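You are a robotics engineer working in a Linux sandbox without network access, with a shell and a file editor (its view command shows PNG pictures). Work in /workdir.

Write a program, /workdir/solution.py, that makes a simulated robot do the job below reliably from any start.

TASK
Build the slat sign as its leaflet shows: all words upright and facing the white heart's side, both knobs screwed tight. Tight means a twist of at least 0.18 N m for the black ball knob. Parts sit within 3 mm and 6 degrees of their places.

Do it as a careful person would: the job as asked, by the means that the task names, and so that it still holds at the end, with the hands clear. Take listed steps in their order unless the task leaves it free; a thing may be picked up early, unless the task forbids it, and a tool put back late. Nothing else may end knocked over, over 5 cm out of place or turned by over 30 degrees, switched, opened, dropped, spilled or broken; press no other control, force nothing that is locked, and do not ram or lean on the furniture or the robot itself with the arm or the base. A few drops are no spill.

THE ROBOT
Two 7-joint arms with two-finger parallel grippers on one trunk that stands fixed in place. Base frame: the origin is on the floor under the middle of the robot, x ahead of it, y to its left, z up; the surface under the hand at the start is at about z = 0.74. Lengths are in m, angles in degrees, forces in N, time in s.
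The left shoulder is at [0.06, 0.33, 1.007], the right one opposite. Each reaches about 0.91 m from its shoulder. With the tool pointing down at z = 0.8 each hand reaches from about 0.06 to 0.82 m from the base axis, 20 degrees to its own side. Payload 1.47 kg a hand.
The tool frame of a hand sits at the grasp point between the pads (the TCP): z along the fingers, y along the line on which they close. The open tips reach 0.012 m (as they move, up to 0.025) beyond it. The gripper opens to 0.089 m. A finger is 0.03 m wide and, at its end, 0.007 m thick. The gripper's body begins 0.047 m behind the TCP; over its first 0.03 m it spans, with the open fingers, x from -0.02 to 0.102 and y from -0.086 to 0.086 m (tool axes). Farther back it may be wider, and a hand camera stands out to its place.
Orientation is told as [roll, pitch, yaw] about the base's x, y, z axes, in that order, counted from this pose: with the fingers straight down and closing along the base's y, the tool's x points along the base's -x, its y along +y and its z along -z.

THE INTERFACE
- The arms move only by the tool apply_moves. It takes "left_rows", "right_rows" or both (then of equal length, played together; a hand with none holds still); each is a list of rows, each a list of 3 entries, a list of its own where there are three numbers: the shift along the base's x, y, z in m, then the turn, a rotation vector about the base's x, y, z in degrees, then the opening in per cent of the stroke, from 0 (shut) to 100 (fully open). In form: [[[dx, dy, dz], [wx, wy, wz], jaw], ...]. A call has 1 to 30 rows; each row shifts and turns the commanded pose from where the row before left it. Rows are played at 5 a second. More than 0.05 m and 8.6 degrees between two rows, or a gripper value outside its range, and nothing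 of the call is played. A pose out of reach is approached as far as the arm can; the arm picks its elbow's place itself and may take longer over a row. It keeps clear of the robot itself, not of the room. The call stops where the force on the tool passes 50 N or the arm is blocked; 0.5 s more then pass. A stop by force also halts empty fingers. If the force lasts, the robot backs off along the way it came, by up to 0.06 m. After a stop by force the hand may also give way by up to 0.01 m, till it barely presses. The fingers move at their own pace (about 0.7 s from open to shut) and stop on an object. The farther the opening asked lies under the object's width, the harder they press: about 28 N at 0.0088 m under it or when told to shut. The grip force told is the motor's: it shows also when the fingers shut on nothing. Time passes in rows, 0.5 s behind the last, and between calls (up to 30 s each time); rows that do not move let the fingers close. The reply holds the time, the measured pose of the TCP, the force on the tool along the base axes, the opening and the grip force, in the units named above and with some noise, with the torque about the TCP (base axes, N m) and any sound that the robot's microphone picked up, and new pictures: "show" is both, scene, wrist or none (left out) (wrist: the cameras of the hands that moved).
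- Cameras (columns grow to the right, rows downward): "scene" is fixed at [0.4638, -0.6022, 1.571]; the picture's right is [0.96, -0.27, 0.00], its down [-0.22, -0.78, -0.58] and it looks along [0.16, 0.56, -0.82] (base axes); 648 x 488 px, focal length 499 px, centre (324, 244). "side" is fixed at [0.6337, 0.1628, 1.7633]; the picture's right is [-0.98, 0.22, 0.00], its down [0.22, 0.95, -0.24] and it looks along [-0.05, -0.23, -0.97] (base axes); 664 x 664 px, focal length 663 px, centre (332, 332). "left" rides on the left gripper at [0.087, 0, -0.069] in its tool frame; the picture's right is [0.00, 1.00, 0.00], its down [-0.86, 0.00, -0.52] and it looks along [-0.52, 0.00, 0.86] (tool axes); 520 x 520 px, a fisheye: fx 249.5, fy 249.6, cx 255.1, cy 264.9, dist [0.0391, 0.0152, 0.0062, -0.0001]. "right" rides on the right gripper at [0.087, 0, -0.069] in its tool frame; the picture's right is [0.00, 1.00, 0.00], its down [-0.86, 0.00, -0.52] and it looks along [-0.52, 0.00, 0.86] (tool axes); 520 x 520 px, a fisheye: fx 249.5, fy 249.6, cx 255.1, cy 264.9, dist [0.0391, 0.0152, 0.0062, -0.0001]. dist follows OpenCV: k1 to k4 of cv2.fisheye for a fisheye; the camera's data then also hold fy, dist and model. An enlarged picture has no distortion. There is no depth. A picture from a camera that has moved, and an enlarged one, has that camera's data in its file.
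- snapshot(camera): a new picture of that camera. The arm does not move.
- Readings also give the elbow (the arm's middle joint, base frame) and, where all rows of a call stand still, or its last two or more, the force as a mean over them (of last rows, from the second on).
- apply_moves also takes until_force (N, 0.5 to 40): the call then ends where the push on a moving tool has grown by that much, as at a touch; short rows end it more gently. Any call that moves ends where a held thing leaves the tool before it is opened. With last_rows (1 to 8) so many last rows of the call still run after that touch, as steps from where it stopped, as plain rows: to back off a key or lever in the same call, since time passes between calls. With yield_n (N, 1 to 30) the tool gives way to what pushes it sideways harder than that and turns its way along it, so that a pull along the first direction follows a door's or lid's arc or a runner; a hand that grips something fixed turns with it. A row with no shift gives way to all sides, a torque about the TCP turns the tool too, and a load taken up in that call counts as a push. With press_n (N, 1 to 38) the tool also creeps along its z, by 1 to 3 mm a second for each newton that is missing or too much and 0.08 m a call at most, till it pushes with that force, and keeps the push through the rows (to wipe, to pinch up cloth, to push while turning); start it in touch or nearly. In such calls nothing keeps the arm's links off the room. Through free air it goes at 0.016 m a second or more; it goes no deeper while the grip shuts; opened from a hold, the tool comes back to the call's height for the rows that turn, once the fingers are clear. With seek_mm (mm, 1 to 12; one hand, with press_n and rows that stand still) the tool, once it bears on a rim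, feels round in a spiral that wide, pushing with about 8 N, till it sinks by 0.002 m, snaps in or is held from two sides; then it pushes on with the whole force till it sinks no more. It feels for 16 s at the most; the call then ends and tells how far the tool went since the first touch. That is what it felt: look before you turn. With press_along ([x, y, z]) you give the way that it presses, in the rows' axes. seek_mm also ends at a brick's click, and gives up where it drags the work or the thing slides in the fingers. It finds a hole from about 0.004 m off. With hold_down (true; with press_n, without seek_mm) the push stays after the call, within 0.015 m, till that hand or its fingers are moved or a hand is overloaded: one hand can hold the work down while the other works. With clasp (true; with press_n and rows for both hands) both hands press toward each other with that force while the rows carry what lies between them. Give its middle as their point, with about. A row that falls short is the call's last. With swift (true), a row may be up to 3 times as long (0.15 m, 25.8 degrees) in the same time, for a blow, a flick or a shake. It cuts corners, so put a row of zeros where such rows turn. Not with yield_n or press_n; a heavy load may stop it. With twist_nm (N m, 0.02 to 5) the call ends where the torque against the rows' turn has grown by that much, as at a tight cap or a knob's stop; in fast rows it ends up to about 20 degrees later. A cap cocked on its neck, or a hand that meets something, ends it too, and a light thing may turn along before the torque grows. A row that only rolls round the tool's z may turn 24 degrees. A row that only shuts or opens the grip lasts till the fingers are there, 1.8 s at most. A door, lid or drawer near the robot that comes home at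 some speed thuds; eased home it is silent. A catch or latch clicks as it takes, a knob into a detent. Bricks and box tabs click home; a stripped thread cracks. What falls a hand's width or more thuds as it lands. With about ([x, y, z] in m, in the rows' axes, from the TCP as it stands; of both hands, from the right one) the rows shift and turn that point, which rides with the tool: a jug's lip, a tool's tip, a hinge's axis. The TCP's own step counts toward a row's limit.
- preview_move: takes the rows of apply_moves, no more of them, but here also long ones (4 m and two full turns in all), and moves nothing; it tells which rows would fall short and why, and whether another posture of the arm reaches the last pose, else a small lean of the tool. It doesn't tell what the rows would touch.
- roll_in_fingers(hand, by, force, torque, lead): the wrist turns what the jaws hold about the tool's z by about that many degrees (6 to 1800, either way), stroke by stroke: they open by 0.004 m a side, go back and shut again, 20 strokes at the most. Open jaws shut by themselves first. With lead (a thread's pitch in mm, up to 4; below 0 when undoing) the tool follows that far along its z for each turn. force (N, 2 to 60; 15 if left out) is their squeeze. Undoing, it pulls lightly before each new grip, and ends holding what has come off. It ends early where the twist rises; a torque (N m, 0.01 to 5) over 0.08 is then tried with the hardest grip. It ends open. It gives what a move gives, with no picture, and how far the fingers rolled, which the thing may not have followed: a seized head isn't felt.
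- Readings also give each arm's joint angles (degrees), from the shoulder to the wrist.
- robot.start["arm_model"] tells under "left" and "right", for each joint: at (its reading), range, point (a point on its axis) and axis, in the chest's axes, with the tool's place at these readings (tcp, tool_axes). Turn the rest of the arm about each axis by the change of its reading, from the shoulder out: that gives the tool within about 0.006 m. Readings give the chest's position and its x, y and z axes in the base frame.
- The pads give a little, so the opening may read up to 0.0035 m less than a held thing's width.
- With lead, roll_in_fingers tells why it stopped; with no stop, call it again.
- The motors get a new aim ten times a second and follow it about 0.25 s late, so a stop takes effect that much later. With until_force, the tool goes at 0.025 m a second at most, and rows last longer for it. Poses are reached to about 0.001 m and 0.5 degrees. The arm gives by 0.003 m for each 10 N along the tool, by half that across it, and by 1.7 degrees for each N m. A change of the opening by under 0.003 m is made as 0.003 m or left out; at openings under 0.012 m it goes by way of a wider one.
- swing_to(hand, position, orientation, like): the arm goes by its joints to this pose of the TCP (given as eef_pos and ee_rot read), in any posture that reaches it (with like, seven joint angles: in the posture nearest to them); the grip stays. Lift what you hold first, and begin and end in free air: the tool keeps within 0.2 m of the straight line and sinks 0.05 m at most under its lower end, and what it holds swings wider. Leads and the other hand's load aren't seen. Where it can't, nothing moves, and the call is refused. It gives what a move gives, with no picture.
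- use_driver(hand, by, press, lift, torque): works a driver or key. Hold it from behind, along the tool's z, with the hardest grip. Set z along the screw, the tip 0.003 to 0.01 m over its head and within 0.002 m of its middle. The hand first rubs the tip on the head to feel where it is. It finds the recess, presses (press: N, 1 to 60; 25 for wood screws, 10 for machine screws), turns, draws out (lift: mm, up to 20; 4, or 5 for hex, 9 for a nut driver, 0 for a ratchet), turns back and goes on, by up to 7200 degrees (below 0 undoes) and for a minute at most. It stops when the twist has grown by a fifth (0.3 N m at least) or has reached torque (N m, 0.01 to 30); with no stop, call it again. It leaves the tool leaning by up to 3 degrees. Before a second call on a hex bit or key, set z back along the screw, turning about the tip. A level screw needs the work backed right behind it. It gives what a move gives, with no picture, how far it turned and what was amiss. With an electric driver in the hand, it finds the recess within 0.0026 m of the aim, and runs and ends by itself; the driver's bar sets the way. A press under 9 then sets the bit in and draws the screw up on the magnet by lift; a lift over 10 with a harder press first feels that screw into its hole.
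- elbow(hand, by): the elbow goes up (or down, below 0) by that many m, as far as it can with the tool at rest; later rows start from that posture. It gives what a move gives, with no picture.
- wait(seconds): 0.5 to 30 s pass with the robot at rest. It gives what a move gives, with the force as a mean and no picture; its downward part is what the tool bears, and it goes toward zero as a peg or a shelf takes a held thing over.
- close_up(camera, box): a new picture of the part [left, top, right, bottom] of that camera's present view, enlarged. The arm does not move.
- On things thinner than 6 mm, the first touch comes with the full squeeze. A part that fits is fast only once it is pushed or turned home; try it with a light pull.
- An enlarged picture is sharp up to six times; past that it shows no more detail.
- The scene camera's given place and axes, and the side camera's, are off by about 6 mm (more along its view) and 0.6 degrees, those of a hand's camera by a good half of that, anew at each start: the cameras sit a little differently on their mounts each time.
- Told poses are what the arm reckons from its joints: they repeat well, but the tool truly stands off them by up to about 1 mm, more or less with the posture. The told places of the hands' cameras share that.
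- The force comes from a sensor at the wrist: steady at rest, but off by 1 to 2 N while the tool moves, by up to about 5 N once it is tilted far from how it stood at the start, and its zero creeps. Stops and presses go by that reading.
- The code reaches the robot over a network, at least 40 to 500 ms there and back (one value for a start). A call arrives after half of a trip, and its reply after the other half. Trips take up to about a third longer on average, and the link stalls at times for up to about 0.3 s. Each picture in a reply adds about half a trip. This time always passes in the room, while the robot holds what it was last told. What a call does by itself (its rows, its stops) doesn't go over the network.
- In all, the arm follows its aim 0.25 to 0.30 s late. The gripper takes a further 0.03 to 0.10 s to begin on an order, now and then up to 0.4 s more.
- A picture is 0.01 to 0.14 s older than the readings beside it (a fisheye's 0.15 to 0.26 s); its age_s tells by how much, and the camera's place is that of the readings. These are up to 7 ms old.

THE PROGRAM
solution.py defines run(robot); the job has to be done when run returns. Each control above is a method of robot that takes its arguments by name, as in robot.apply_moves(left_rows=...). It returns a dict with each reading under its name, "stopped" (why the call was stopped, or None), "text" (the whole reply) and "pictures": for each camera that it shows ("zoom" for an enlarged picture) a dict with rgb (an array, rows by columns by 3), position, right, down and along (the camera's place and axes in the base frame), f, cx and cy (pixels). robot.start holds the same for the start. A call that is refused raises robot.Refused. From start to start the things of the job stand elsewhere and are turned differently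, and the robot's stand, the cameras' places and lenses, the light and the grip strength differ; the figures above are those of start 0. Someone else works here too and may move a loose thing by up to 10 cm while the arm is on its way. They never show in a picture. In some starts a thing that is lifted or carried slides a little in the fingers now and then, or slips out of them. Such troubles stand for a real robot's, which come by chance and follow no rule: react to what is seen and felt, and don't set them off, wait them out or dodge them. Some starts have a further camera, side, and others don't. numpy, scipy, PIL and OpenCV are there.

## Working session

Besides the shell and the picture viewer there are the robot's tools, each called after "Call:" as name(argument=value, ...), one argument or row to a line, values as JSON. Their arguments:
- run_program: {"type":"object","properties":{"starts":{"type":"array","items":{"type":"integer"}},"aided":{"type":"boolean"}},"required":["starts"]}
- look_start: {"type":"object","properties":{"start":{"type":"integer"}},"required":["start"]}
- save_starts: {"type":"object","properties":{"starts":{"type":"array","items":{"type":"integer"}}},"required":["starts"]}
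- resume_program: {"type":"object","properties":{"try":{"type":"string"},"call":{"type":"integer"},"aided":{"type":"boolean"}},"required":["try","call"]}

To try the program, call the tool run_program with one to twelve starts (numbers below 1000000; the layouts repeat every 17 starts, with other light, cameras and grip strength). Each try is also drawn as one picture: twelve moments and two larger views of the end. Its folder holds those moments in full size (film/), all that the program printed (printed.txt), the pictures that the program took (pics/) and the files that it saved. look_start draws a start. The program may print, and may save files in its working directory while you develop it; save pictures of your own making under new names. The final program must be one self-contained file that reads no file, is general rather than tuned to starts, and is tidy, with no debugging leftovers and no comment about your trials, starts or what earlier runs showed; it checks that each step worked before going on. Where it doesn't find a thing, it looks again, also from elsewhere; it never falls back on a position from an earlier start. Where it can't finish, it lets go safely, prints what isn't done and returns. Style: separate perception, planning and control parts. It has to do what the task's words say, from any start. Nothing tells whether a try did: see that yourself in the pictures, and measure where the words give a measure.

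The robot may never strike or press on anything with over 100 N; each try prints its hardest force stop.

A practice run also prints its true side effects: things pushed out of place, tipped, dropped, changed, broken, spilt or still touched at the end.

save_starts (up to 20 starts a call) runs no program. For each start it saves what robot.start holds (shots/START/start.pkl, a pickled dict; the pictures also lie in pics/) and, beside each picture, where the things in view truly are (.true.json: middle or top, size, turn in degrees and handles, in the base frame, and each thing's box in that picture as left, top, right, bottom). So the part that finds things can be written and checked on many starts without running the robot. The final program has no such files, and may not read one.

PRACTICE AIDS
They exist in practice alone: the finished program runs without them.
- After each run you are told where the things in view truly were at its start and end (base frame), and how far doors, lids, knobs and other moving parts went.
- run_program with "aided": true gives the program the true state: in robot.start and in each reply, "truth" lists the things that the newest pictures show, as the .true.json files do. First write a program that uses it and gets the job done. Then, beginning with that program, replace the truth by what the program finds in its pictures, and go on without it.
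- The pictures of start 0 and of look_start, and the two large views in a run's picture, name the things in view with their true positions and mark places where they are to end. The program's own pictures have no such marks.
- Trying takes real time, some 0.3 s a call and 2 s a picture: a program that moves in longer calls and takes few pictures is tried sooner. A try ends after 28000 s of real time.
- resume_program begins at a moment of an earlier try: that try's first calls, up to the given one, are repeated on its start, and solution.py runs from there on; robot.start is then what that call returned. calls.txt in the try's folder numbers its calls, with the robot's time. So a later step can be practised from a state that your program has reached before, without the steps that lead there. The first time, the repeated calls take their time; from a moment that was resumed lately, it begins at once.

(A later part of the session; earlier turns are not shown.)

```bash
cd /workdir && cat src/l_job.py
```

```text
# ======================================================================================
# Control: building the sign
# ======================================================================================

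TRIES = 10  # for each part
SEATED = 0.003  # a part that is no higher than this over its seat is home
# A part that sinks this far has found its way in. The rail sinks 0.012 with only one of its holes on a stud.
CAUGHT = {POST: 0.011, SLAT: 0.011, RAIL: 0.017, KNOB: 0.0023}
SNUG = 0.15  # N m: the twist at which a knob has run down onto the rail
# The twists to which a knob is tightened, in N m; each stroke in which the fingers slip leads on to the next.
TIGHTENING = 3 * [0.25] + 3 * [0.22] + 3 * [0.2] + 8 * [0.19]
# Where a part is tried around its aim: shifts along and across the sign, and of its ends against each other.
TAPS = 0.0011 * np.array([(0, 0, 0), (0, 1, 0), (0, -1, 0), (1, 0, 0), (-1, 0, 0), (0, 0, 1), (0, 0, -1),
                          (1, 1, 1), (-1, -1, 1), (1, -1, -1), (-1, 1, -1)])


class Builder(Hands):
    def __init__(self, robot):
        super().__init__(robot)
        self.tight = set()

    def measure_sign(self, hand, swerve=0):
        """Measures the sign from its back and its front, with an empty hand. Gives the views."""
        front = heading(-self.scene.foot.pose[:3, 1]) + swerve
        views = self.look_at(hand, self.scene.sign_corners(), (front + 180, front))
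        self.scene.refit_sign(views)
        return views

    def bring_over(self, entry):
        """Takes the load over its entry pose. It stops beside the sign to look at both."""
        load, scene = self.load, self.scene
        above = shifted(entry, EZ * 0.025)
        top = self.planner.way_up(load.hand, above @ inverse(load.pose), load)[-1]
        across = scene.foot.pose[:3, 1]
        across = across * np.sign(across @ (self.rig.arms[load.hand].shoulder - top[:3, 3]))
        aside = self.planner.within_reach(load.hand, shifted(top, across * 0.08))
        self.go(load.hand, top if aside is None else aside)
        view = self.rig.close_up(load.hand, scene.sign_corners(), 0.008)
        view.cover(apply(view.tool @ load.pose, load.part.shape.surface))
        if not scene.sign_shows(view):
            raise Setback("the sign isn't where it was")
        self.measure_load()
        self.go(load.hand, above @ inverse(load.pose))
        self.measure_load(margin=0.12)

    def tap(self, place, depth):
        """Lowers the load lightly through a pose, by that depth at most. Gives how far it sank below it."""
        load, rig = self.load, self.rig
        start = shifted(place, EZ * 0.005)
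        rig.settle(load.hand, start @ inverse(load.pose), start[:3, 3])
        force = 8 if load.part.shape is POST else 3.5
        rig.feel(load.hand, shifted(rig.aim[load.hand], -EZ * (0.005 + depth)), force, step=0.001)
        self.check_grip()
        print("   tap sunk", mm(place[2, 3] - (rig.tool(load.hand) @ load.pose)[2, 3]))  #DEV
        return place[2, 3] - (rig.tool(load.hand) @ load.pose)[2, 3]

    def lift_off(self, sunk):
        self.rig.move(self.load.hand, shifted(self.rig.aim[self.load.hand], EZ * (max(sunk, 0) + 0.005)), rest=1)

    def tap_in(self, entry, seat, spread):
        """Taps the load down at and around its entry pose. Gives whether it found its way in."""
        load, shape = self.load, self.load.part.shape
        self.bring_over(entry)
        load.seat = seat
        caught, axes = CAUGHT[shape], self.scene.foot.pose[:3, :3]
        if shape is KNOB:  # it sinks so little that the stud's height is felt first, beside the hole
            rim = self.tap(shifted(entry, self.rig.tool(load.hand)[:3, 1] * 0.005), 0.006)
            self.lift_off(rim)
            caught += np.clip(rim, -0.0015, 0.0007)
        for along, across, skew in TAPS * spread:
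            twist = EZ * np.degrees(2 * skew / shape.size[0])
            sunk = self.tap(shifted(turned(entry, twist, entry[:3, 3]), axes @ (along, across, 0)), caught + 0.004)
            if sunk > caught:
                return True
            self.lift_off(sunk)
        return False

    def lower_home(self):
        """Slides the load down to its seat, or as far as the hand fits between the posts."""
        load, rig = self.load, self.rig
        tool = rig.aim[load.hand]
        depth = (tool @ load.pose)[2, 3] - (self.scene.foot.pose @ load.seat)[2, 3] + 0.004
        goal = shifted(tool, -EZ * self.planner.deepest(load, tool, depth))
        for force in (6, 12):
            if rig.feel(load.hand, goal, force, step=0.003) < 0.006:
                break

    def screw_tight(self):
        """Runs the held knob down its stud, then tightens it until five short strokes have met the full twist."""
        load, rig = self.load, self.rig
        axis = (rig.tool(load.hand) @ load.pose)[:2, 3]
        lowest = (self.scene.foot.pose @ load.seat @ FITTING_GRASPS[KNOB][0].tool)[2, 3]

        def turn(angle, squeeze, torque):
            met = rig.roll(load.hand, angle, squeeze, torque)
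            now = rig.tool(load.hand)
            rig.move(load.hand, pose(np.r_[axis, max(now[2, 3], lowest)], axes_zx(-EZ, now[:3, 0])), rest=2)
            return met

        turn(40, 20, SNUG)
        if not any(turn(720, 20, SNUG) for _ in range(4)):
            return
        firm_strokes = 0
        for torque in TIGHTENING:
            while turn(30, 60, torque):
                firm_strokes += 1
                if firm_strokes == 5:
                    self.tight.add(load.part)
                    return

    def drive_home(self):
        if self.load.part.shape is KNOB:
            self.screw_tight()
        else:
            self.lower_home()
        self.let_go()

    def fit_in(self, seat):
        entry = entry_pose(self.load.part, seat, self.scene)
        if not any(self.tap_in(entry, seat, spread) for spread in (1, 2, 3)):
            raise Setback(f"the {self.load.part.name} doesn't go in")
        self.drive_home()

    def fetch(self, part):
        """Takes a loose part to its seat, setting it down on the way as often as that needs."""
        for _ in range(6):
            sure = self.inspect(part)
            transfer = self.planner.next_transfer(part, 0 if sure else 1)
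            if transfer is None:
                raise Setback(f"no hand can take the {part.name}")
            if transfer.seat is not None:
                self.measure_sign(transfer.hand)
                self.pick(transfer)
                self.fit_in(transfer.seat)
                return
            print("   via", transfer.part.name, transfer.hand, transfer.place[2, :3].round(1), transfer.place[:2, 3].round(2))  #DEV
            self.pick(transfer)
            self.set_down(transfer.place)
        raise Setback(f"the {part.name} doesn't stay upright")

    def height_over_seat(self, part):
        """Looks how far over its seat a part is stuck; if it isn't there at all, it counts as loose again."""
        for swerve in (0, 30):
            views = self.measure_sign(self.nearest_hand(self.scene.foot.middle), swerve)
            fit = self.scene.fit_over_seat(part, views)
            if fit.quality > FOUND:
                print("   seated", part.name, mm(fit.pose[2, 3] - (self.scene.foot.pose @ part.seat)[2, 3]), round(pose_gap(fit.pose, self.scene.foot.pose @ part.seat)[1], 1), part.shape is SLAT and round(word_match(part.colour, fit.pose, views, self.scene.solids(part)), 2))  #DEV
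                part.pose = fit.pose
                if part.shape is SLAT and self.scene.is_reversed(part, views):
                    break
                return fit.pose[2, 3] - (self.scene.foot.pose @ part.seat)[2, 3]
        part.seat = None
        raise Setback(f"the {part.name} isn't in the sign as it should be")

    def press_down(self, slat):
        """Frees a slat that has jammed in the grooves, by a push on its higher half."""
        rig, seat = self.rig, self.scene.foot.pose @ slat.seat
        presses = [press for press in PRESSES if press.tool[0, 3] * slat.pose[2, 0] >= 0]
        for _, hand, press in self.planner.picks(slat, seat, presses)[:1]:
            home = seat @ press.tool
            rig.opening[hand] = 0.0
            self.go(hand, over(home, (slat.pose @ press.tool - home)[2, 3] + 0.025))
            rig.feel(hand, over(home, -0.006), force=15, step=0.002)
            rig.move(hand, over(rig.aim[hand]), step=0.012)
            self.rise(hand)

    def fit_again(self, part):
        """Takes hold of a part that isn't home. A knob is screwed on; any other is lifted off and put in anew."""
        self.tight.discard(part)
        for _, hand, grasp in self.planner.picks(part, part.pose, FITTING_GRASPS[part.shape])[:1]:
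            self.take_hold(part, hand, grasp)
            if part.shape is KNOB:
                self.load.seat = part.seat
                self.drive_home()
            else:
                seat, part.seat = part.seat, None
                free = shifted(entry_pose(part, seat, self.scene), EZ * 0.005)
                self.rig.move(hand, free @ inverse(self.load.pose), step=0.003)
                self.fit_in(seat)

    def build_in(self, part):
        if part.seat is None:
            self.fetch(part)
        for remedy in (self.press_down if part.shape is SLAT else self.fit_again, self.fit_again):
            if self.height_over_seat(part) < SEATED and (part.shape is not KNOB or part in self.tight):
                return
            remedy(part)
        if self.height_over_seat(part) > SEATED:
            raise Setback(f"the {part.name} doesn't go all the way down")

    def place_foot(self, foot):
        """Moves the foot if the hands can't work well where it lies."""
        self.inspect(foot)
        transfer = self.planner.better_site() if self.planner.site_strain(foot.pose) else None
        if transfer:
            self.pick(transfer)
            self.set_down(transfer.place)
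            self.inspect(foot)

    def persist(self, step, part):
        """Does a step. After a setback it frees the hands, looks over the table again and starts the step anew."""
        for attempt in range(TRIES):
            try:
                if attempt or not self.scans:
                    self.free_hands()
                    self.survey()
                print("==", part.name, "t", self.rig.readings["time"], "real", round(time.time() - TR["t0"]))  #DEV
                step(part)
                return True
            except (Setback, ValueError, cv2.error) as setback:  # the latter two: pictures with nothing to go by
                isinstance(setback, Setback) or __import__("traceback").print_exc(file=sys.stdout)  #DEV
                print(f"Setback: {setback}.")
        return False

    def build(self):
        """Builds the sign in the leaflet's order. Gives the parts that aren't in place."""
        scene = self.scene
        order = [scene.foot, *scene.posts, *scene.slats, scene.rail, *scene.knobs]
        while order and self.persist(self.place_foot if order[0] is scene.foot else self.build_in, order[0]):
            order.pop(0)
        return order

    def withdraw(self):
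        for _ in range(2):
            try:
                self.free_hands()
                for hand in HANDS:
                    self.park(hand)
                return
            except Setback as setback:
                print(f"Setback: {setback}.")


def run(robot):
    sys.stdout = open("out.txt", "w", buffering=1)  #DEV
    builder = Builder(robot)
    missing = builder.build()
    builder.withdraw()
    if missing:
        print("The sign isn't finished. Not in place: " + ", ".join(part.name for part in missing) + ".")
    elif len(builder.tight) < 2:
        print("The sign is built, but the fingers slip before both knobs are tight.")
    else:
        print("The sign is built and both knobs are tight.")
```

```bash
cd /workdir && cat src/g_arm.py src/h_grasp.py src/i_plan.py
```

```text
# ======================================================================================
# Planning: the arms
# ======================================================================================


class Arm:
    """Kinematics of one arm, from the model that the robot gives."""

    def __init__(self, model, chest):
        self.at = np.array(model["at"])
        self.low, self.high = np.array(model["range"], float).T
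        self.points = apply(chest, model["point"])
        self.axes = unit(np.array(model["axis"]) @ chest[:3, :3].T)
        self.tool = chest @ pose(model["tcp"], Rotation.from_matrix(np.transpose(model["tool_axes"])).as_matrix())
        self.shoulder = self.points[0]
        self.postures = {}

    def forward(self, joints):
        """The tool's pose, and a point on each joint's axis and that axis."""
        r, t = np.eye(3), np.zeros(3)
        points, axes = np.empty((7, 3)), np.empty((7, 3))
        for k, change in enumerate(joints - self.at):
            points[k], axes[k] = r @ self.points[k] + t, r @ self.axes[k]
            r = r @ rot(self.axes[k] * change)
            t = points[k] - r @ self.points[k]
        return pose(t, r) @ self.tool, points, axes

    def links(self, joints):
        """Points along the arm, from its foot to the wrist; the last six are on the forearm."""
        points = self.forward(joints)[1]
        corners = [self.shoulder - 0.25 * EZ, self.shoulder, points[2], points[3], points[5], points[6]]
        return np.concatenate([np.linspace(a, b, count + 1)[1:]
                               for a, b, count in zip(corners, corners[1:], (4, 5, 1, 5, 1))])

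    def posture(self, tool):
        """Joint angles that reach a pose with the elbow up and away from the joints' ends, or None."""
        key = np.round(tool * 1000).astype(int).tobytes()
        if key not in self.postures:
            self.postures[key] = self.solve(tool)
        return self.postures[key]

    def solve(self, tool, least_bend=32.0):
        out = tool[:3, 3] - 0.247 * tool[:3, 2] - self.shoulder
        if not 0.17 < np.linalg.norm(out) < 0.73:
            return None
        joints = np.array([heading(out) * self.axes[0, 2], 0.0, 0.0, 100.0, 0.0, 80.0, 0.0])
        now, _, axes = self.forward(joints)
        joints[6] = (heading(tool[:3, 1]) - heading(now[:3, 1])) * np.sign(axes[6, 2])
        for step in range(40):
            joints[6] = (joints[6] + 180) % 360 - 180
            now, points, axes = self.forward(joints)
            error = np.r_[(tool[:3, 3] - now[:3, 3]) / 0.3, cv2.Rodrigues(tool[:3, :3] @ now[:3, :3].T)[0].ravel()]
            slope = np.c_[np.cross(axes, now[:3, 3] - points) / 0.3, axes].T
            excess = joints[6] - np.clip(joints[6], -160, 160)
            if np.linalg.norm(error) < 0.002 and abs(excess) < 2:
                break
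            spare = np.eye(7)[6] * (abs(excess) > 0 and step > 6) + np.eye(7)[2] * (0.02 if step > 6 else 1.0)
            slope, error = np.r_[slope, [spare]], np.r_[error, -np.radians(excess) * spare[6]]
            change = np.degrees(np.linalg.solve(slope.T @ slope + 0.002 * np.eye(7), slope.T @ error))
            joints += change * min(1.0, 25 / (np.abs(change).max() + 1e-9))
            joints[3] = max(joints[3], least_bend)
        else:
            return None
        return joints if np.all((joints > self.low + 8) & (joints < self.high - 8)) else None


# ======================================================================================
# Planning: grasps and seats
# ======================================================================================

FINGER_GAP = 0.006  # between each open finger and the part
HOVER = 0.06  # how far over a grasp the hand stops to look


@dataclass(eq=False)
class Grasp:
    tool: np.ndarray  # the tool's pose in the part's frame
    width: float  # 0 for a mere touch with shut fingers
    cost: float = 0.0


def opening_for(width):
    return min(width + 2 * FINGER_GAP, STROKE)


def over(tool, height=HOVER):
    """The tool drawn up from a grasp, in the plane of its pads."""
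    return shifted(tool, height * unit(EZ - tool[:3, 1] * tool[2, 1]))


def grasp_family(shape, closing, sides, heights, alongs=(0.0,), leans=(0,)):
    """Grasps that close along one direction and come from the given sides.

    A spot just inside the pads' lowest edge or corner lies so far toward that side (height)
    and so far along it, from the part's middle.
    """
    width = 2 * 0.014 if shape is KNOB else shape.size @ np.abs(closing)
    grasps = []
    for side, height, along, lean, flip in itertools.product(sides, heights, alongs, leans, (1, -1)):
        y, z = flip * closing, -rot(closing * lean) @ side
        x = np.cross(y, z)
        spot = shape.middle + side * height + np.cross(closing, side) * along
        tcp = spot - z * (tip_reach(width) - 0.006) + x * 0.009 * np.clip(2 * x @ side, -1, 1)
        cost = abs(lean) / 60 + 50 * abs(along) + 100 * (height - min(heights))
        grasps.append(Grasp(pose(tcp, np.stack([x, y, z], axis=1)), width, cost))
    return grasps


# Grasps with which a part is built in.
FITTING_GRASPS = {
    FOOT: grasp_family(FOOT, EY, [EZ], [0.001], (0, -0.02, 0.02, -0.04, 0.04)),
    POST: [replace(grasp, cost=grasp.cost + 0.25 * (1 - grasp.tool[0, 0]) + 60 * (grasp.width - 0.026))
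           for closing in (EY, EX) for grasp in grasp_family(POST, closing, [EZ], [0.039], leans=(0, -15, 15))],
    SLAT: grasp_family(SLAT, EY, [EZ], [0.007], (0, -0.012, 0.012, -0.03, 0.03)),
    RAIL: grasp_family(RAIL, EY, [EZ, -EZ], [0.0025], (0, -0.02, 0.02, -0.04, 0.04)),
    KNOB: [grasp for yaw in range(0, 180, 30) for grasp in grasp_family(KNOB, rot(EZ * yaw) @ EY, [EZ], [0.0])],
}
# Further grasps, with which it is turned upright.
LEANS = (0, -20, 20, -35, 35, -45, 45, -55, 55)
ALONGS = (0, -0.025, 0.025, -0.05, 0.05)
TURNING_GRASPS = {
    FOOT: [],
    POST: [grasp for closing, side in ((EY, EX), (EX, EY))
           for grasp in grasp_family(POST, closing, [side, -side], [0.0, 0.006], (0, -0.02, 0.02, -0.04, 0.04), LEANS)],
    SLAT: (grasp_family(SLAT, EY, [EZ, -EZ], [0.002, 0.008], ALONGS, LEANS)
           + grasp_family(SLAT, EZ, [EY, -EY], [0.002, 0.0045, 0.0065], ALONGS, LEANS)),
    RAIL: (grasp_family(RAIL, EY, [EZ, -EZ], [0.0025, 0.005], ALONGS, LEANS)
           + grasp_family(RAIL, EZ, [EY, -EY], [0.003], ALONGS, LEANS)),
    KNOB: (grasp_family(KNOB, EY, [rot(EY * turn) @ EZ for turn in range(-220, 40, 10)], [0.0, 0.0015, 0.003])
           + [grasp for yaw in range(30, 180, 30)
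              for grasp in grasp_family(KNOB, rot(EZ * yaw) @ EY, [EZ], [0.0015], leans=(-25, 25))]),
}
# Poses in which the shut fingers press on a slat's upper edge; the farther out, the better.
PRESSES = [Grasp(pose((along, 0, SLAT_HEIGHT / 2 + tip_reach(0)), pointing_down(yaw)), 0.0, -100 * abs(along))
           for along in np.linspace(-0.06, 0.06, 13) for yaw in range(0, 360, 30)]
# The directions of a part that may point up when it is set down, from the best to the worst.
UPS = {
    FOOT: [EZ],
    POST: [EZ, EX, -EX, EY, -EY],
    SLAT: [EZ, EX, -EX, -EZ, EY, -EY],
    RAIL: [EZ, -EZ, EX, -EX, EY, -EY],
    KNOB: [EZ, rot(EY * -18) @ EZ, -EX],  # let go with a slight tilt, it rocks onto its base
}


def plain_grasps(shape):
    return FITTING_GRASPS[shape] + TURNING_GRASPS[shape]


def edge_grasps(shape, place):
    """Grasps that close level on a long part's edges, however it is rolled."""
    length = np.eye(3)[shape.size.argmax()]
    closing = np.cross(place[2, :3], length)
    if shape is KNOB or np.linalg.norm(closing) < 0.5:
        return []
    top = unit(np.cross(length, closing))
    return grasp_family(shape, unit(closing), [top], [-0.004, -0.001, 0.002], ALONGS, LEANS[:3])


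def seats_of(part, scene):
    """The poses in the foot's frame that the leaflet allows for a part."""
    if part.shape is SLAT:
        return [pose(EZ * (FOOT_HEIGHT + SLAT_HEIGHT * (scene.slats.index(part) + 0.5)))]
    if part.shape is RAIL:
        return [pose(EZ * (POST_TOP + RAIL_HEIGHT / 2), rot(turn)) for turn in 180 * np.eye(4, 3)]
    if part.shape is POST:
        seats = [pose((-TENON_X, 0, FOOT_HEIGHT))]
    else:
        seats = [pose((-TENON_X, 0, POST_TOP + RAIL_HEIGHT + KNOB_WAIST), rot(EZ * yaw)) for yaw in range(0, 360, 90)]
    taken = [other.seat[0, 3] for other in scene.built if other.shape is part.shape]
    return [seat for seat in seats + [HALF_TURN @ seat for seat in seats] if seat[0, 3] not in taken]


def entry_pose(part, seat, scene):
    """The pose over its seat at which a part first meets the tenon, the grooves or the studs."""
    if part.shape is POST:
        return scene.foot.pose @ shifted(seat, EZ * TENON_HEIGHT)
    mouth = (0.0125, 0, POST_HEIGHT) if part.shape is SLAT else (0, 0, POST_HEIGHT + STUD_HEIGHT)
    a, b = (apply(post.pose, mouth) for post in sorted(scene.posts, key=lambda post: post.seat[0, 3]))
    position = (a + b) / 2 + (b - a) / 2 * seat[0, 3] / TENON_X + EZ * part.shape.size[2] / 2
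    return pose(position, axes_zx(EZ, b - a) @ seat[:3, :3])


# ======================================================================================
# Planning: transfers and viewpoints
# ======================================================================================

CRUISE = NOMINAL_TABLE_Z + 0.245  # a travelling hand and its load stay above this height
PARK = {hand: pose((0.3, 0.5 * SIDE[hand], 1.08), pointing_down(180)) for hand in HANDS}
TRUNK = centred_box((0.3, 1.0, 0.1), (0, 0, 0.72))
EASY_REACH = 0.66  # from a shoulder, measured level


@dataclass
class Transfer:
    """One hand takes a part to its seat in the sign or, failing that, to a place on the board."""
    part: Part
    hand: str
    grasp: Grasp
    seat: np.ndarray = None
    place: np.ndarray = None


@functools.lru_cache(maxsize=None)
def hand_points(opening):
    """Points that cover the hand, and the room that each of them needs."""
    boxes = finger_boxes(opening) + list(HAND_BOXES)
    tips = np.concatenate([box_surface(*box, 0.007) for box in boxes[:4]])
    rest = np.concatenate([box_surface(*box, 0.016) for box in boxes[4:]])
    return np.r_[tips, rest], np.r_[np.full(len(tips), 0.0015), np.full(len(rest), 0.006)]


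def can_set_down(shape, grasp, up):
    """Whether the hand stays clear of the table when it sets a part down with this direction upward."""
    if up @ grasp.tool[:3, 2] > -0.42 or abs(up @ grasp.tool[:3, 1]) > 0.1:
        return False
    points, margins = hand_points(round(grasp.width, 4))
    return np.min(apply(grasp.tool, points) @ up - margins) > np.min(shape.surface @ up)


class Obstacles:
    def __init__(self, solids):
        self.solids = solids
        corners = np.array([apply(place, box_corners(box)) for place, box in solids])
        self.low, self.high = corners.min(axis=1), corners.max(axis=1)

    def crowding(self, points, margins=0.0, roomy=0.015):
        """0 where the points have ample room, about 1 for each solid that they graze, infinite in a clash."""
        reach = np.max(margins) + roomy
        near = np.all((self.low < points.max(axis=0) + reach) & (self.high > points.min(axis=0) - reach), axis=1)
        total = 0.0
        for k in np.flatnonzero(near):
            room = np.min(box_distance(points, *self.solids[k]) - margins)
            if room < 0:
                return np.inf
            total += max(1 - room / roomy, 0) ** 2
        return total

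    def hand_crowding(self, tool, opening):
        points, margins = hand_points(round(opening, 4))
        return self.crowding(apply(tool, points), margins)


class Planner:
    def __init__(self, scene, arms):
        self.scene, self.arms = scene, arms
        self.tried = collections.Counter()  # by part, hand and grasp; after a setback, other ways are preferred

    def obstacles(self, hand, *without):
        """The things on the table, the bench with the walls beside it, the robot's trunk and its parked arm."""
        beside = [BENCH + [(-0.5, side * 1.4, 0), (0, side * 1.4, 1)] for side in (-1, 1)]
        robot = [centred_box((0.15, 0.15, 0.4), arm.shoulder - 0.13 * EZ) for arm in self.arms.values()]
        robot += [TRUNK, centred_box((0.3, 0.2, 0.6), PARK[OTHER[hand]][:3, 3] + 0.27 * EZ)]
        return Obstacles([(self.scene.board, box) for box in [BENCH] + beside] + self.scene.solids(*without)
                         + [(pose(), box) for box in robot])

    def things(self, without):
        """What stands on the board, but for one part."""
        return Obstacles([solid for solid in self.scene.solids(without) if solid[1] is not BOARD.boxes[0]])

    def within_reach(self, hand, tool):
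        """The tool, drawn toward the shoulder as far as the arm needs; None if that doesn't help."""
        arm = self.arms[hand]
        inward = unit((arm.shoulder - tool[:3, 3]) * (1, 1, 0))
        nearer = (shifted(tool, inward * pull) for pull in (0, 0.015, 0.03, 0.05, 0.08, 0.12))
        return next((place for place in nearer if arm.posture(place) is not None), None)

    def way_up(self, hand, tool, load=None):
        """Poses from this one up to where the hand can travel."""
        points = hand_points(0.0)[0]
        if load:
            points = np.r_[points, apply(load.pose, load.part.shape.corners)]
        top = shifted(tool, EZ * max(CRUISE - apply(tool, points)[:, 2].min(), 0))
        reached = self.within_reach(hand, top)
        way = (top if reached is None else reached)[:3, 3] - tool[:3, 3]
        shares = np.linspace(0, 1, 2 + int(way[2] / 0.04))
        return [shifted(tool, way * (share ** 2, share ** 2, share)) for share in shares]

    def arm_cost(self, hand, tool, obstacles):
        """How awkward a pose is for the arm; infinite if it can't take it."""
        arm = self.arms[hand]
        joints = arm.posture(tool)
        if joints is None:
            return np.inf
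        return (ramp(joints[3], 70, 30) + 0.6 * ramp(abs(joints[6]), 110, 165) + ramp(abs(joints[2]), 0, 40)
                + obstacles.crowding(arm.links(joints)[-6:], ARM_RADIUS))

    def visit_cost(self, load, tool, obstacles):
        """How awkward it is to come down to a pose and take or leave a load there."""
        if tool[2, 2] > -0.42 or abs(tool[2, 1]) > 0.6:
            return np.inf
        opening, cost = opening_for(load.width), 2 * (1 + tool[2, 2]) ** 2

        def terms():
            yield 0.5 * obstacles.hand_crowding(tool, opening)
            yield 0.5 * obstacles.hand_crowding(tool, load.width)
            yield self.arm_cost(load.hand, tool, obstacles)
            way = self.way_up(load.hand, over(tool), load)
            yield 0.3 * self.arm_cost(load.hand, way[-1], obstacles)
            for place in [over(tool, HOVER / 4), over(tool, HOVER / 2)] + way:
                yield 0.1 * obstacles.hand_crowding(place, opening)

        for term in terms():
            cost += term
            if cost == np.inf:
                break
        return cost

    def picks(self, part, place, grasps, without=()):
        """The ways to take a part from a place, each a cost, a hand and a grasp; the cheapest first."""
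        found = []
        for hand in HANDS:
            obstacles = self.obstacles(hand, part, *without)
            for grasp in grasps:
                load = Load(hand, part, inverse(grasp.tool), grasp.width)
                cost = grasp.cost + 0.25 * self.tried[part, hand, grasp]
                found.append((cost + self.visit_cost(load, place @ grasp.tool, obstacles), hand, grasp))
        return sorted((pick for pick in found if pick[0] < np.inf), key=lambda pick: pick[0])

    def direct_transfer(self, part, place):
        best, best_cost = None, np.inf
        obstacles = {hand: self.obstacles(hand, part) for hand in HANDS}
        for pick_cost, hand, grasp in self.picks(part, place, FITTING_GRASPS[part.shape]):
            load = Load(hand, part, inverse(grasp.tool), grasp.width)
            for seat in seats_of(part, self.scene) if pick_cost < best_cost else ():
                entry = entry_pose(part, seat, self.scene)
                depth = min(entry[2, 3] - (self.scene.foot.pose @ seat)[2, 3], 0.03)
                tool = shifted(entry, -EZ * depth) @ grasp.tool
                cost = pick_cost + self.visit_cost(load, tool, obstacles[hand])
                if cost < best_cost:
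                    best, best_cost = Transfer(part, hand, grasp, seat=seat), cost
        return best

    def free_places(self, part, up):
        """Poses on the board with this direction of the part upward; those with most room first."""
        shape, board, others = part.shape, self.scene.board, self.things(part)
        spots = apply(board, [(x, y, 0) for x in np.linspace(-0.14, 0.14, 11) for y in np.linspace(-0.3, 0.3, 21)])
        room = np.min([box_distance(spots, *solid) for solid in others.solids], axis=0)
        merit = np.minimum(room, 0.1) - 0.15 * np.linalg.norm(spots[:, :2] - (0.44, 0), axis=1)
        lying = axes_zx(up, EZ if abs(up[0]) > 0.5 else EX).T
        for spot, yaw in itertools.product(spots[spread_out(spots, merit, 0.05, 16)], range(0, 360, 30)):
            turn = rot(EZ * yaw) @ lying
            place = pose(spot + EZ * np.max((shape.middle - shape.surface) @ up) - turn @ shape.middle, turn)
            points = apply(place, shape.surface)
            on_board = np.all(np.abs(apply(inverse(board), points)[:, :2]) < BOARD.size[:2] / 2)
            if on_board and others.crowding(points, 0.02) < np.inf:
                yield place

    def set_downs(self, part, picks, places):
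        """For each of the places that one of the picks serves, its cost and the transfer."""
        obstacles = {hand: self.obstacles(hand, part) for hand in HANDS}
        for place in places:
            best, best_cost, failures = None, np.inf, 0
            for pick_cost, hand, grasp in picks:
                if pick_cost < best_cost and failures < 12:
                    load = Load(hand, part, inverse(grasp.tool), grasp.width)
                    cost = pick_cost + self.visit_cost(load, place @ grasp.tool, obstacles[hand])
                    failures += cost >= best_cost
                    if cost < best_cost:
                        best, best_cost = Transfer(part, hand, grasp, place=place), cost
            if best:
                yield best_cost, best

    def place_for(self, load):
        """Where a hand can put its load away: a free place, or else the one that it came from."""
        part, grasp = load.part, Grasp(inverse(load.pose), load.width)
        ups = [up for up in UPS[part.shape] if can_set_down(part.shape, grasp, up)]
        places = (place for up in ups for place in self.free_places(part, up))
        options = self.set_downs(part, [(0, load.hand, grasp)], places)
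        return next((transfer.place for _, transfer in options), part.pose)

    def regrasps(self, part, place):
        """Transfers that set a part down elsewhere; those that leave it most nearly upright first."""
        picks, ups = self.picks(part, place, plain_grasps(part.shape)), UPS[part.shape]
        if not picks:
            picks, ups = self.picks(part, place, edge_grasps(part.shape, place)), []
        for up in ups + [place[2, :3]] * all(up @ place[2, :3] < 0.99 for up in ups):
            usable = [pick for pick in picks if can_set_down(part.shape, pick[2], up)]
            options = self.set_downs(part, usable, self.free_places(part, up) if usable else ())
            for _ in range(3):
                batch = sorted(itertools.islice(options, 14), key=lambda option: option[0])
                yield from (transfer for _, transfer in batch[:4])

    def chain(self, part, place, stops):
        """The first transfer of a chain that brings a part to its seat with so many stops, or None."""
        if not stops:
            return self.direct_transfer(part, place)
        return next((transfer for transfer in self.regrasps(part, place)
                     if self.chain(part, transfer.place, stops - 1)), None)

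    def clearing(self, part):
        """A transfer that takes away a neighbour which keeps the hands from a part, or None."""
        points = apply(part.pose, part.shape.surface)
        gaps = {other: box_distance(points, *other.solids[0]).min()
                for other in self.scene.loose if other is not part and other.pose is not None}
        near = sorted((other for other in gaps if gaps[other] < 0.1), key=gaps.get)
        if not self.picks(part, part.pose, plain_grasps(part.shape), near):
            return None
        return next((transfer for other in near for transfer in self.regrasps(other, other.pose)), None)

    def next_transfer(self, part, least_stops):
        """The next thing to do to bring a part to its seat, or None."""
        chains = (self.chain(part, part.pose, stops) for stops in range(least_stops, 3))
        return next(filter(None, chains), None) or next(self.regrasps(part, part.pose), None) or self.clearing(part)

    def site_strain(self, foot):
        """How far a sign on this foot would be from being easy to build; 0 if it is."""
        ends = apply(foot, [EX * TENON_X, -EX * TENON_X, (0, 0, 0)])
        reach = np.array([np.linalg.norm((ends - arm.shoulder)[:, :2], axis=1) for arm in self.arms.values()])
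        leaflet_room = box_distance(ends + EZ * POST_TOP, self.scene.leaflet, EASEL).min()
        farthest = max(reach[:, :2].min(axis=0).max(), reach[:, 2].max() - 0.01)
        return max(farthest - EASY_REACH, 0.1 - leaflet_room, 0)

    def better_site(self):
        """The least move of the foot after which the sign is easy to build, or None."""
        foot, board, others = self.scene.foot, self.scene.board, self.things(self.scene.foot)
        steps = np.linspace(-0.15, 0.15, 31)
        changes = sorted(itertools.product(steps, steps, range(-50, 51, 25)),
                         key=lambda change: np.hypot(*change[:2]) + abs(change[2]) / 1500)
        places = (shifted(turned(foot.pose, EZ * yaw, foot.middle), (x, y, 0)) for x, y, yaw in changes)
        places = (place for place in places if not self.site_strain(shifted(place, EX * 0.005))
                  and np.all(np.abs(apply(inverse(board) @ place, FOOT.corners)[:, :2]) < BOARD.size[:2] / 2 + 0.01)
                  and others.crowding(apply(place, FOOT.surface), 0.025) < np.inf)
        picks = self.picks(foot, foot.pose, FITTING_GRASPS[FOOT])
        return next((transfer for _, transfer in self.set_downs(foot, picks, places)), None)

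    def deepest(self, load, tool, depth):
        """How far, up to that depth, the hand can go down from a pose and open there."""
        obstacles = self.obstacles(load.hand, load.part)
        for step in np.arange(0.02, depth, 0.002):
            if obstacles.hand_crowding(shifted(tool, -EZ * step), opening_for(load.width)) == np.inf:
                return step - 0.002
        return depth

    def viewpoint(self, hand, target, bearing, yaw_now):
        """A travelling pose from which the hand's camera sees a point from about this bearing, or None."""
        options = []
        for swerve, distance, twist, sink in itertools.product(
                (0, -25, 25, -50, 50), (0.17, 0.13, 0.09, 0.04), range(-90, 91, 30), (0, 0.04)):
            yaw = bearing + swerve + twist + 180
            turn = pointing_down(yaw)
            eye = target + rot(EZ * (bearing + swerve)) @ EX * distance * (1 - 4 * sink)
            height = max(target[2] + 0.25 - sink, CRUISE + 0.03)
            tool = pose(np.r_[(eye - turn @ CAMERA_MOUNT[:3, 3])[:2], height], turn)
            effort = abs(twist) / 4000 + abs((yaw - yaw_now + 180) % 360 - 180) / 3000
            options.append((effort + sink - distance * np.cos(np.radians(swerve)), tool))
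        obstacles = self.obstacles(hand)
        return next((tool for _, tool in sorted(options, key=lambda option: option[0])
                     if self.arm_cost(hand, tool, obstacles) < 1.3 and not obstacles.hand_crowding(tool, STROKE)), None)
```

```bash
cd /workdir && cut -c1-260 runs/038_start166/calls.txt | tail -n 110
```

```text
448 866.1 s close_up
449 869.6 s swing_to
450 871.0 s apply_moves
451 871.1 s close_up
452 884.5 s swing_to
453 888.0 s apply_moves
454 888.1 s close_up
455 889.0 s apply_moves
456 891.9 s apply_moves
457 893.7 s apply_moves
458 895.0 s apply_moves
459 898.1 s apply_moves
460 902.6 s apply_moves
461 904.9 s apply_moves
462 906.4 s apply_moves
463 907.9 s apply_moves
464 909.6 s apply_moves
465 910.6 s apply_moves
466 913.7 s swing_to
467 916.5 s swing_to
468 918.3 s apply_moves
469 918.4 s snapshot
470 918.6 s snapshot
471 922.3 s apply_moves
472 922.4 s snapshot
473 922.6 s snapshot
474 926.3 s apply_moves
475 926.4 s snapshot
476 926.6 s snapshot
477 930.4 s apply_moves
478 930.5 s snapshot
479 930.6 s snapshot
480 934.8 s apply_moves
481 934.9 s snapshot
482 935.0 s snapshot
483 937.7 s apply_moves
484 937.8 s snapshot
485 938.0 s snapshot
486 942.1 s apply_moves
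487 942.2 s snapshot
488 942.4 s snapshot
489 946.1 s apply_moves
490 946.2 s snapshot
491 946.4 s snapshot
492 950.1 s apply_moves
493 950.2 s snapshot
494 950.4 s snapshot
495 954.1 s apply_moves
496 954.2 s snapshot
497 954.4 s snapshot
498 970.6 s swing_to
499 973.0 s swing_to
500 974.5 s apply_moves
501 974.6 s close_up
502 977.4 s swing_to
503 978.8 s apply_moves
504 978.9 s close_up
505 992.2 s swing_to
506 995.7 s apply_moves
507 995.8 s close_up
508 996.8 s apply_moves
509 999.6 s apply_moves
510 1000.9 s apply_moves
511 1002.2 s apply_moves
512 1005.2 s apply_moves
513 1008.1 s swing_to
514 1011.5 s apply_moves
515 1011.6 s close_up
516 1015.1 s apply_moves
517 1017.8 s apply_moves
518 1019.0 s apply_moves
519 1020.7 s apply_moves
520 1022.4 s apply_moves
521 1024.4 s swing_to
522 1026.3 s apply_moves
523 1026.4 s close_up
524 1032.6 s swing_to
525 1034.1 s apply_moves
526 1034.2 s close_up
527 1042.3 s swing_to
528 1045.9 s swing_to
529 1049.8 s apply_moves
530 1049.9 s close_up
531 1050.9 s apply_moves
532 1053.7 s apply_moves
533 1055.2 s apply_moves
534 1056.5 s apply_moves
535 1059.5 s apply_moves
536 1064.5 s apply_moves
537 1066.8 s apply_moves
538 1067.7 s apply_moves
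539 1068.6 s apply_moves
540 1070.1 s apply_moves
541 1071.1 s apply_moves
542 1072.5 s apply_moves
543 1073.5 s apply_moves
544 1075.0 s apply_moves
545 1076.0 s apply_moves
546 1077.4 s apply_moves
547 1078.4 s apply_moves
548 1079.9 s apply_moves
549 1080.9 s apply_moves
550 1082.3 s apply_moves
551 1083.3 s apply_moves
552 1084.8 s apply_moves
553 1085.8 s apply_moves
554 1087.2 s apply_moves
555 1088.2 s apply_moves
556 1089.7 s apply_moves
557 1090.6 s apply_moves
```

View /workdir/runs/038_start166/film.png

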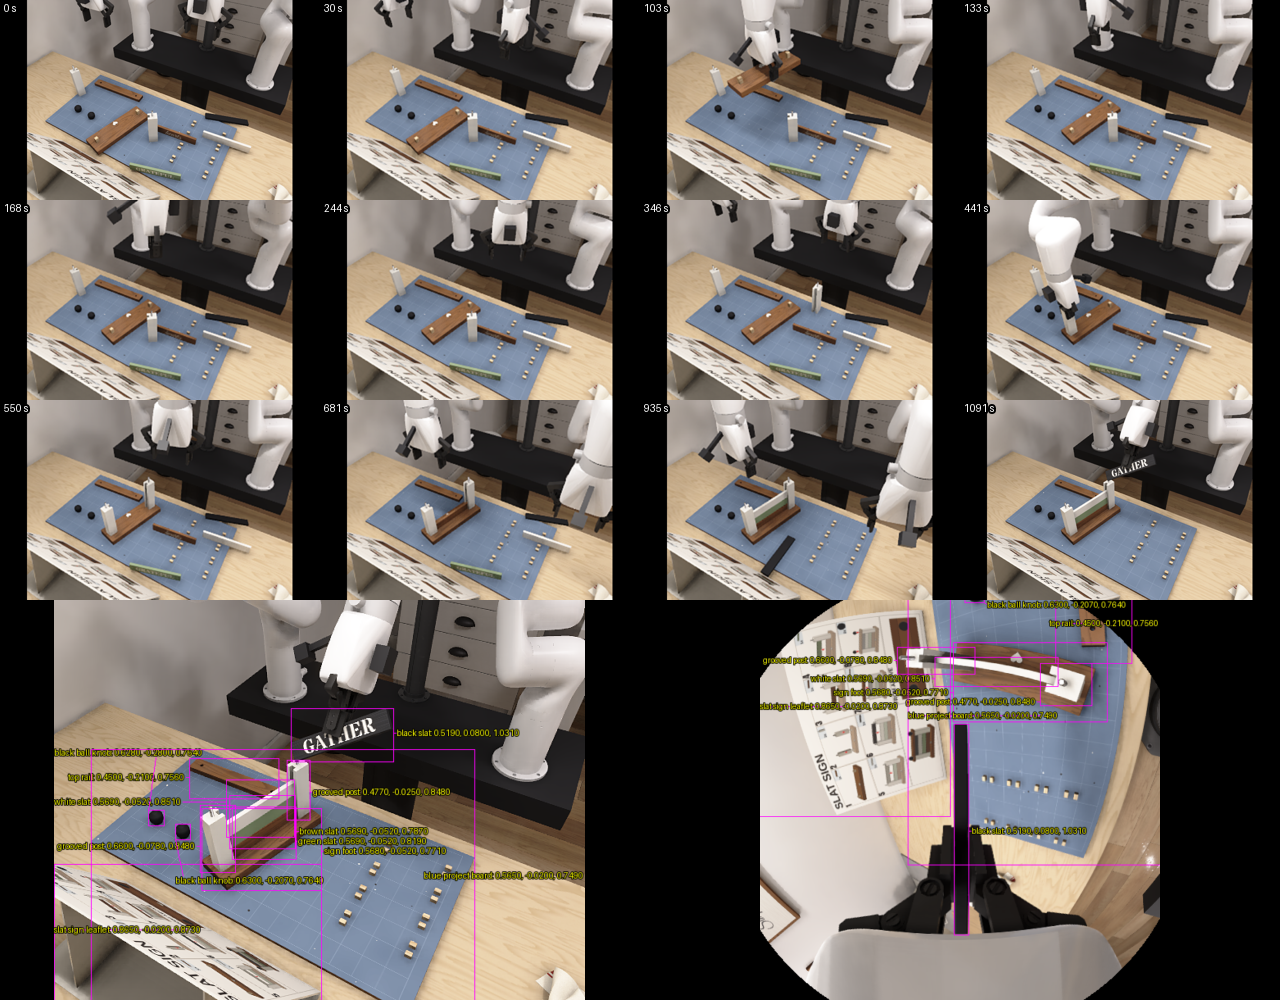

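```bash
cd /workdir && cat mk.sh final.sh xhead.py && cat > solution.py <<'EOF'
import numpy as np
def run(robot):
    s = robot.start
    print({k: v for k, v in s.items() if k not in ("pictures", "arm_model")})
    print(s.get("arm_model"))
EOF
```

```text
#!/bin/bash
cd /workdir; cat src/*.py trace.py $1 > solution.py; python3 -m py_compile solution.py
#!/bin/bash
cd /workdir; cat src/*.py | grep -v '#DEV' > ${1:-solution.py}; python3 -m py_compile ${1:-solution.py}

def run(robot):
    sys.stdout = open("out.txt", "w", buffering=1)
    print(list(robot.start))
    st=dict(robot.start); st.update(robot.wait(seconds=0.5)); st.setdefault('arm_model',{"left": {"at": [49.11, -14.57, -10.27, 110.14, -2.63, 84.19, -140.52], "range": [[-175.0, 175.0], [-116.0, 118.0], [-175.0, 175.0], [-3.0, 181.0], [-175.0, 175.0], [-95.0, 178.0], [-175.0, 175.0]], "point": [[0.06, 0.33, 0.0], [0.06, 0.33, 0.0], [0.0118, 0.3857, 0.2836], [0.0516, 0.354, 0.2966], [0.3231, 0.1354, 0.339], [0.3231, 0.1354, 0.339], [0.3818, 0.0872, 0.2421]], "axis": [[0.0, 0.0, -1.0], [0.7559, 0.6546, 0.0], [0.1646, -0.1901, -0.9679], [0.6308, 0.7746, -0.0449], [-0.7686, 0.6317, 0.1009], [0.635, 0.7725, 0.0008], [-0.0007, -0.0004, 1.0]], "slides": [False, False, False, False, False, False, False], "tcp": [0.3819, 0.0872, 0.0923], "tool_axes": [[-1.0, -0.0009, -0.0007], [-0.0009, 1.0, 0.0004], [0.0007, 0.0004, -1.0]]}, "right": {"at": [75.73, -40.19, -42.58, 122.7, -25.91, 89.4, -138.88], "range": [[-175.0, 175.0], [-116.0, 118.0], [-175.0, 175.0], [-3.0, 181.0], [-175.0, 175.0], [-95.0, 178.0], [-175.0, 175.0]], "point": [[0.06, -0.33, 0.0], [0.06, -0.33, 0.0], [0.0134, -0.5133, 0.2238], [0.0551, -0.4934, 0.2488], [0.3364, -0.2936, 0.3141], [0.3364, -0.2936, 0.3141], [0.3936, -0.2439, 0.2169]], "axis": [[0.0,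 0.0, 1.0], [-0.9692, 0.2465, 0.0], [-0.1591, -0.6255, 0.7639], [-0.5862, 0.6824, 0.4367], [0.7544, 0.6563, -0.0127], [-0.6563, 0.7545, -0.0002], [-0.0016, -0.0016, -1.0]], "slides": [False, False, False, False, False, False, False], "tcp": [0.3933, -0.2441, 0.0671], "tool_axes": [[-1.0, 0.0017, 0.0016], [0.0017, 1.0, -0.0016], [-0.0016, -0.0016, -1.0]]}}); robot.start=st
```

Call:
resume_program(
  try="038_start166",
  call=535,
)

```text
start 166: the program ran to its end; ended at 1059 s after 0 calls; force stops 0; side effects: none; picture: runs/039_start166/film.png
truly, at the start (base frame, m): sign foot middle [0.628, -0.072, 0.771], turned -16.0 degrees; grooved post middle [0.598, 0.062, 0.826], turned -54.0 degrees; grooved post middle [0.543, -0.344, 0.826], turned 159.0 degrees; brown slat middle [0.55, 0.123, 0.765], turned 95.0 degrees; green slat middle [0.716, 0.139, 0.765], turned 106.0 degrees; white slat middle [0.488, 0.301, 0.765], turned -85.0 degrees; black slat middle [0.369, 0.269, 0.748], turned -70.0 degrees; top rail middle [0.45, -0.21, 0.756], turned -88.0 degrees; black ball knob middle [0.63, -0.207, 0.764], turned 73.0 degrees; black ball knob middle [0.628, -0.28, 0.764], turned 177.0 degrees; blue project board middle [0.565, -0.02, 0.749], turned -90.0 degrees
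truly, at the end (base frame, m): sign foot middle [0.568, -0.052, 0.771], turned -16.0 degrees; grooved post middle [0.66, -0.078, 0.848], turned 164.0 degrees; grooved post middle [0.477, -0.025, 0.848], turned -16.0 degrees; brown slat middle [0.569, -0.052, 0.787], turned -16.0 degrees; green slat middle [0.569, -0.052, 0.819], turned -16.0 degrees; white slat middle [0.569, -0.052, 0.851], turned -16.0 degrees; black slat middle [0.67, 0.011, 0.753], turned 147.0 degrees; top rail middle [0.45, -0.21, 0.756], turned -88.0 degrees; black ball knob middle [0.63, -0.207, 0.764], turned 73.0 degrees; black ball knob middle [0.628, -0.28, 0.764], turned 177.0 degrees; blue project board middle [0.565, -0.02, 0.749], turned -90.0 degrees
.316, 1.304]\nright joints allow a turn about the tool's z of: [250.0, -90.0]\nchest position: [0.0001, 0.0001, 1.0069]\nchest axes: [[1.0, 0.0, 0.0], [0.0, 1.0, 0.0], [0.0, 0.0, 1.0]]", 'time': 1058.8, 'left_eef_pos': [0.3004, 0.4999, 1.0798], 'left_ee_rot': [0.1, -0.2, -180.0], 'left_wrist_force': [0.5, -0.4, -0.1], 'left_moment': [0.05, 0.06, 0.02], 'left_grip_width': 0.0888, 'left_grip_force': 0.1, 'left_joint angles': [-33.4, -35.7, -1.3, 130.0, -0.8, 85.9, -34.3], 'left_elbow': [-0.0481, 0.2599, 1.276], 'right_eef_pos': [0.4023, 0.0733, 1.0753], 'right_ee_rot': [-0.1, -54.8, 1.0], 'right_wrist_force': [0.0, -0.8, -2.6], 'right_moment': [0.09, -0.29, 0.09], 'right_grip_width': 0.0, 'right_grip_force': 22.8, 'right_joint angles': [62.4, -7.3, 2.8, 122.8, -63.1, 55.2, -81.3], 'right_elbow': [0.065, -0.316, 1.304], "right joints allow a turn about the tool's z of": [250.0, -90.0], 'chest position': [0.0001, 0.0001, 1.0069], 'chest axes': [[1.0, 0.0, 0.0], [0.0, 1.0, 0.0], [0.0, 0.0, 1.0]]}
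{'left': {'at': [60.61, -20.74, -21.33, 115.23, -7.43, 84.26, -138.66], 'range': [[-175.0, 175.0], [-116.0, 118.0], [-175.0, 175.0], [-3.0, 181.0], [-175.0, 175.0], [-95.0, 178.0], [-175.0, 175.0]], 'point': [[0.06, 0.33, 0.0], [0.06, 0.33, 0.0], [0.0091, 0.4204, 0.274], [0.0482, 0.3899, 0.2913], [0.3166, 0.1675, 0.3334], [0.3166, 0.1675, 0.3334], [0.3737, 0.1173, 0.2364]], 'axis': [[0.0, 0.0, -1.0], [0.8713, 0.4907, 0.0], [0.1738, -0.3085, -0.9352], [0.6447, 0.7535, -0.1288], [-0.7475, 0.6567, 0.1003], [0.66, 0.7513, -0.0001], [0.0002, -0.0001, 1.0]], 'slides': [False, False, False, False, False, False, False], 'tcp': [0.3736, 0.1173, 0.0866], 'tool_axes': [[-1.0, -0.0007, 0.0002], [-0.0007, 1.0, 0.0001], [-0.0002, 0.0001, -1.0]]}, 'right': {'at': [87.74, -47.35, -53.34, 119.12, -36.15, 93.09, -136.79], 'range': [[-175.0, 175.0], [-116.0, 118.0], [-175.0, 175.0], [-3.0, 181.0], [-175.0, 175.0], [-95.0, 178.0], [-175.0, 175.0]], 'point': [[0.06, -0.33, 0.0], [0.06, -0.33, 0.0], [0.0515, -0.5453, 0.1985], [0.0944, -0.5258, 0.2216], [0.3727, -0.3275, 0.3025], [0.3727, -0.3275, 0.3025], [0.4281, -0.2754, 0.2055]], 'axis': [[0.0, 0.0, 1.0], [-0.9992, 0.0395, 0.0], [-0.0291, -0.7349, 0.6776], [-0.5752, 0.5667, 0.59], [0.7283, 0.6831, 0.0539], [-0.6841, 0.7293, 0.0012], [-0.0007, 0.0009, -1.0]], 'slides': [False, False, False, False, False, False, False], 'tcp': [0.428, -0.2753, 0.0557], 'tool_axes': [[-1.0, 0.0007, 0.0007], [0.0007, 1.0, 0.0009], [-0.0007, 0.0009, -1.0]]}}
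```

```bash
cd /workdir && cat > solution.py <<'EOF'
import numpy as np
def run(robot):
    s = robot.start
    print(s["text"])
EOF
```

```text
(no output)
```

Call:
resume_program(
  try="038_start166",
  call=536,
)

```text
start 166: the program ran to its end; ended at 1063 s after 0 calls; force stops 0; side effects: none; picture: runs/040_start166/film.png
truly, at the start (base frame, m): sign foot middle [0.628, -0.072, 0.771], turned -16.0 degrees; grooved post middle [0.598, 0.062, 0.826], turned -54.0 degrees; grooved post middle [0.543, -0.344, 0.826], turned 159.0 degrees; brown slat middle [0.55, 0.123, 0.765], turned 95.0 degrees; green slat middle [0.716, 0.139, 0.765], turned 106.0 degrees; white slat middle [0.488, 0.301, 0.765], turned -85.0 degrees; black slat middle [0.369, 0.269, 0.748], turned -70.0 degrees; top rail middle [0.45, -0.21, 0.756], turned -88.0 degrees; black ball knob middle [0.63, -0.207, 0.764], turned 73.0 degrees; black ball knob middle [0.628, -0.28, 0.764], turned 177.0 degrees; blue project board middle [0.565, -0.02, 0.749], turned -90.0 degrees
truly, at the end (base frame, m): sign foot middle [0.568, -0.052, 0.771], turned -16.0 degrees; grooved post middle [0.66, -0.078, 0.848], turned 164.0 degrees; grooved post middle [0.477, -0.025, 0.848], turned -16.0 degrees; brown slat middle [0.569, -0.052, 0.787], turned -16.0 degrees; green slat middle [0.569, -0.052, 0.819], turned -16.0 degrees; white slat middle [0.569, -0.052, 0.851], turned -16.0 degrees; black slat middle [0.67, 0.011, 0.753], turned 147.0 degrees; top rail middle [0.45, -0.21, 0.756], turned -88.0 degrees; black ball knob middle [0.63, -0.207, 0.764], turned 73.0 degrees; black ball knob middle [0.628, -0.28, 0.764], turned 177.0 degrees; blue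 project board middle [0.565, -0.02, 0.749], turned -90.0 degrees; slat sign leaflet middle [0.865, -0.02, 0.873], turned -90.0 degrees
time: 1063.1
left_eef_pos: [0.3004, 0.5001, 1.0798]
left_ee_rot: [0.1, -0.2, -180.0]
left_wrist_force: [0.2, -0.4, -0.4]
left_moment: [0.04, 0.02, 0.02]
left_grip_width: 0.0888
left_grip_force: 0.1
left_joint angles: [-33.4, -35.7, -1.3, 130.0, -0.8, 85.9, -34.3]
left_elbow: [-0.0481, 0.2599, 1.276]
right_eef_pos: [0.5036, 0.0717, 1.0466]
right_ee_rot: [-35.1, -3.9, 85.5]
right_wrist_force: [0.0, -0.3, -1.9]
right_moment: [0.07, -0.13, 0.03]
right_grip_width: 0.0
right_grip_force: 22.8
right_joint angles: [-16.3, 55.8, 102.4, 101.9, -89.3, 92.4, -175.5]
right_elbow: [0.301, -0.347, 1.181]
right hand out of reach, approached as far as the arm can: row 12 (row 12: joint 7 at its end (1 is at the shoulder); short by 0.009 m and 7.0 degrees)
right joints allow a turn about the tool's z of: [350.0, 0.0]
chest position: [0.0001, 0.0001, 1.0069]
chest axes: [[1.0, 0.0, 0.0], [0.0, 1.0, 0.0], [0.0, 0.0, 1.0]]
```

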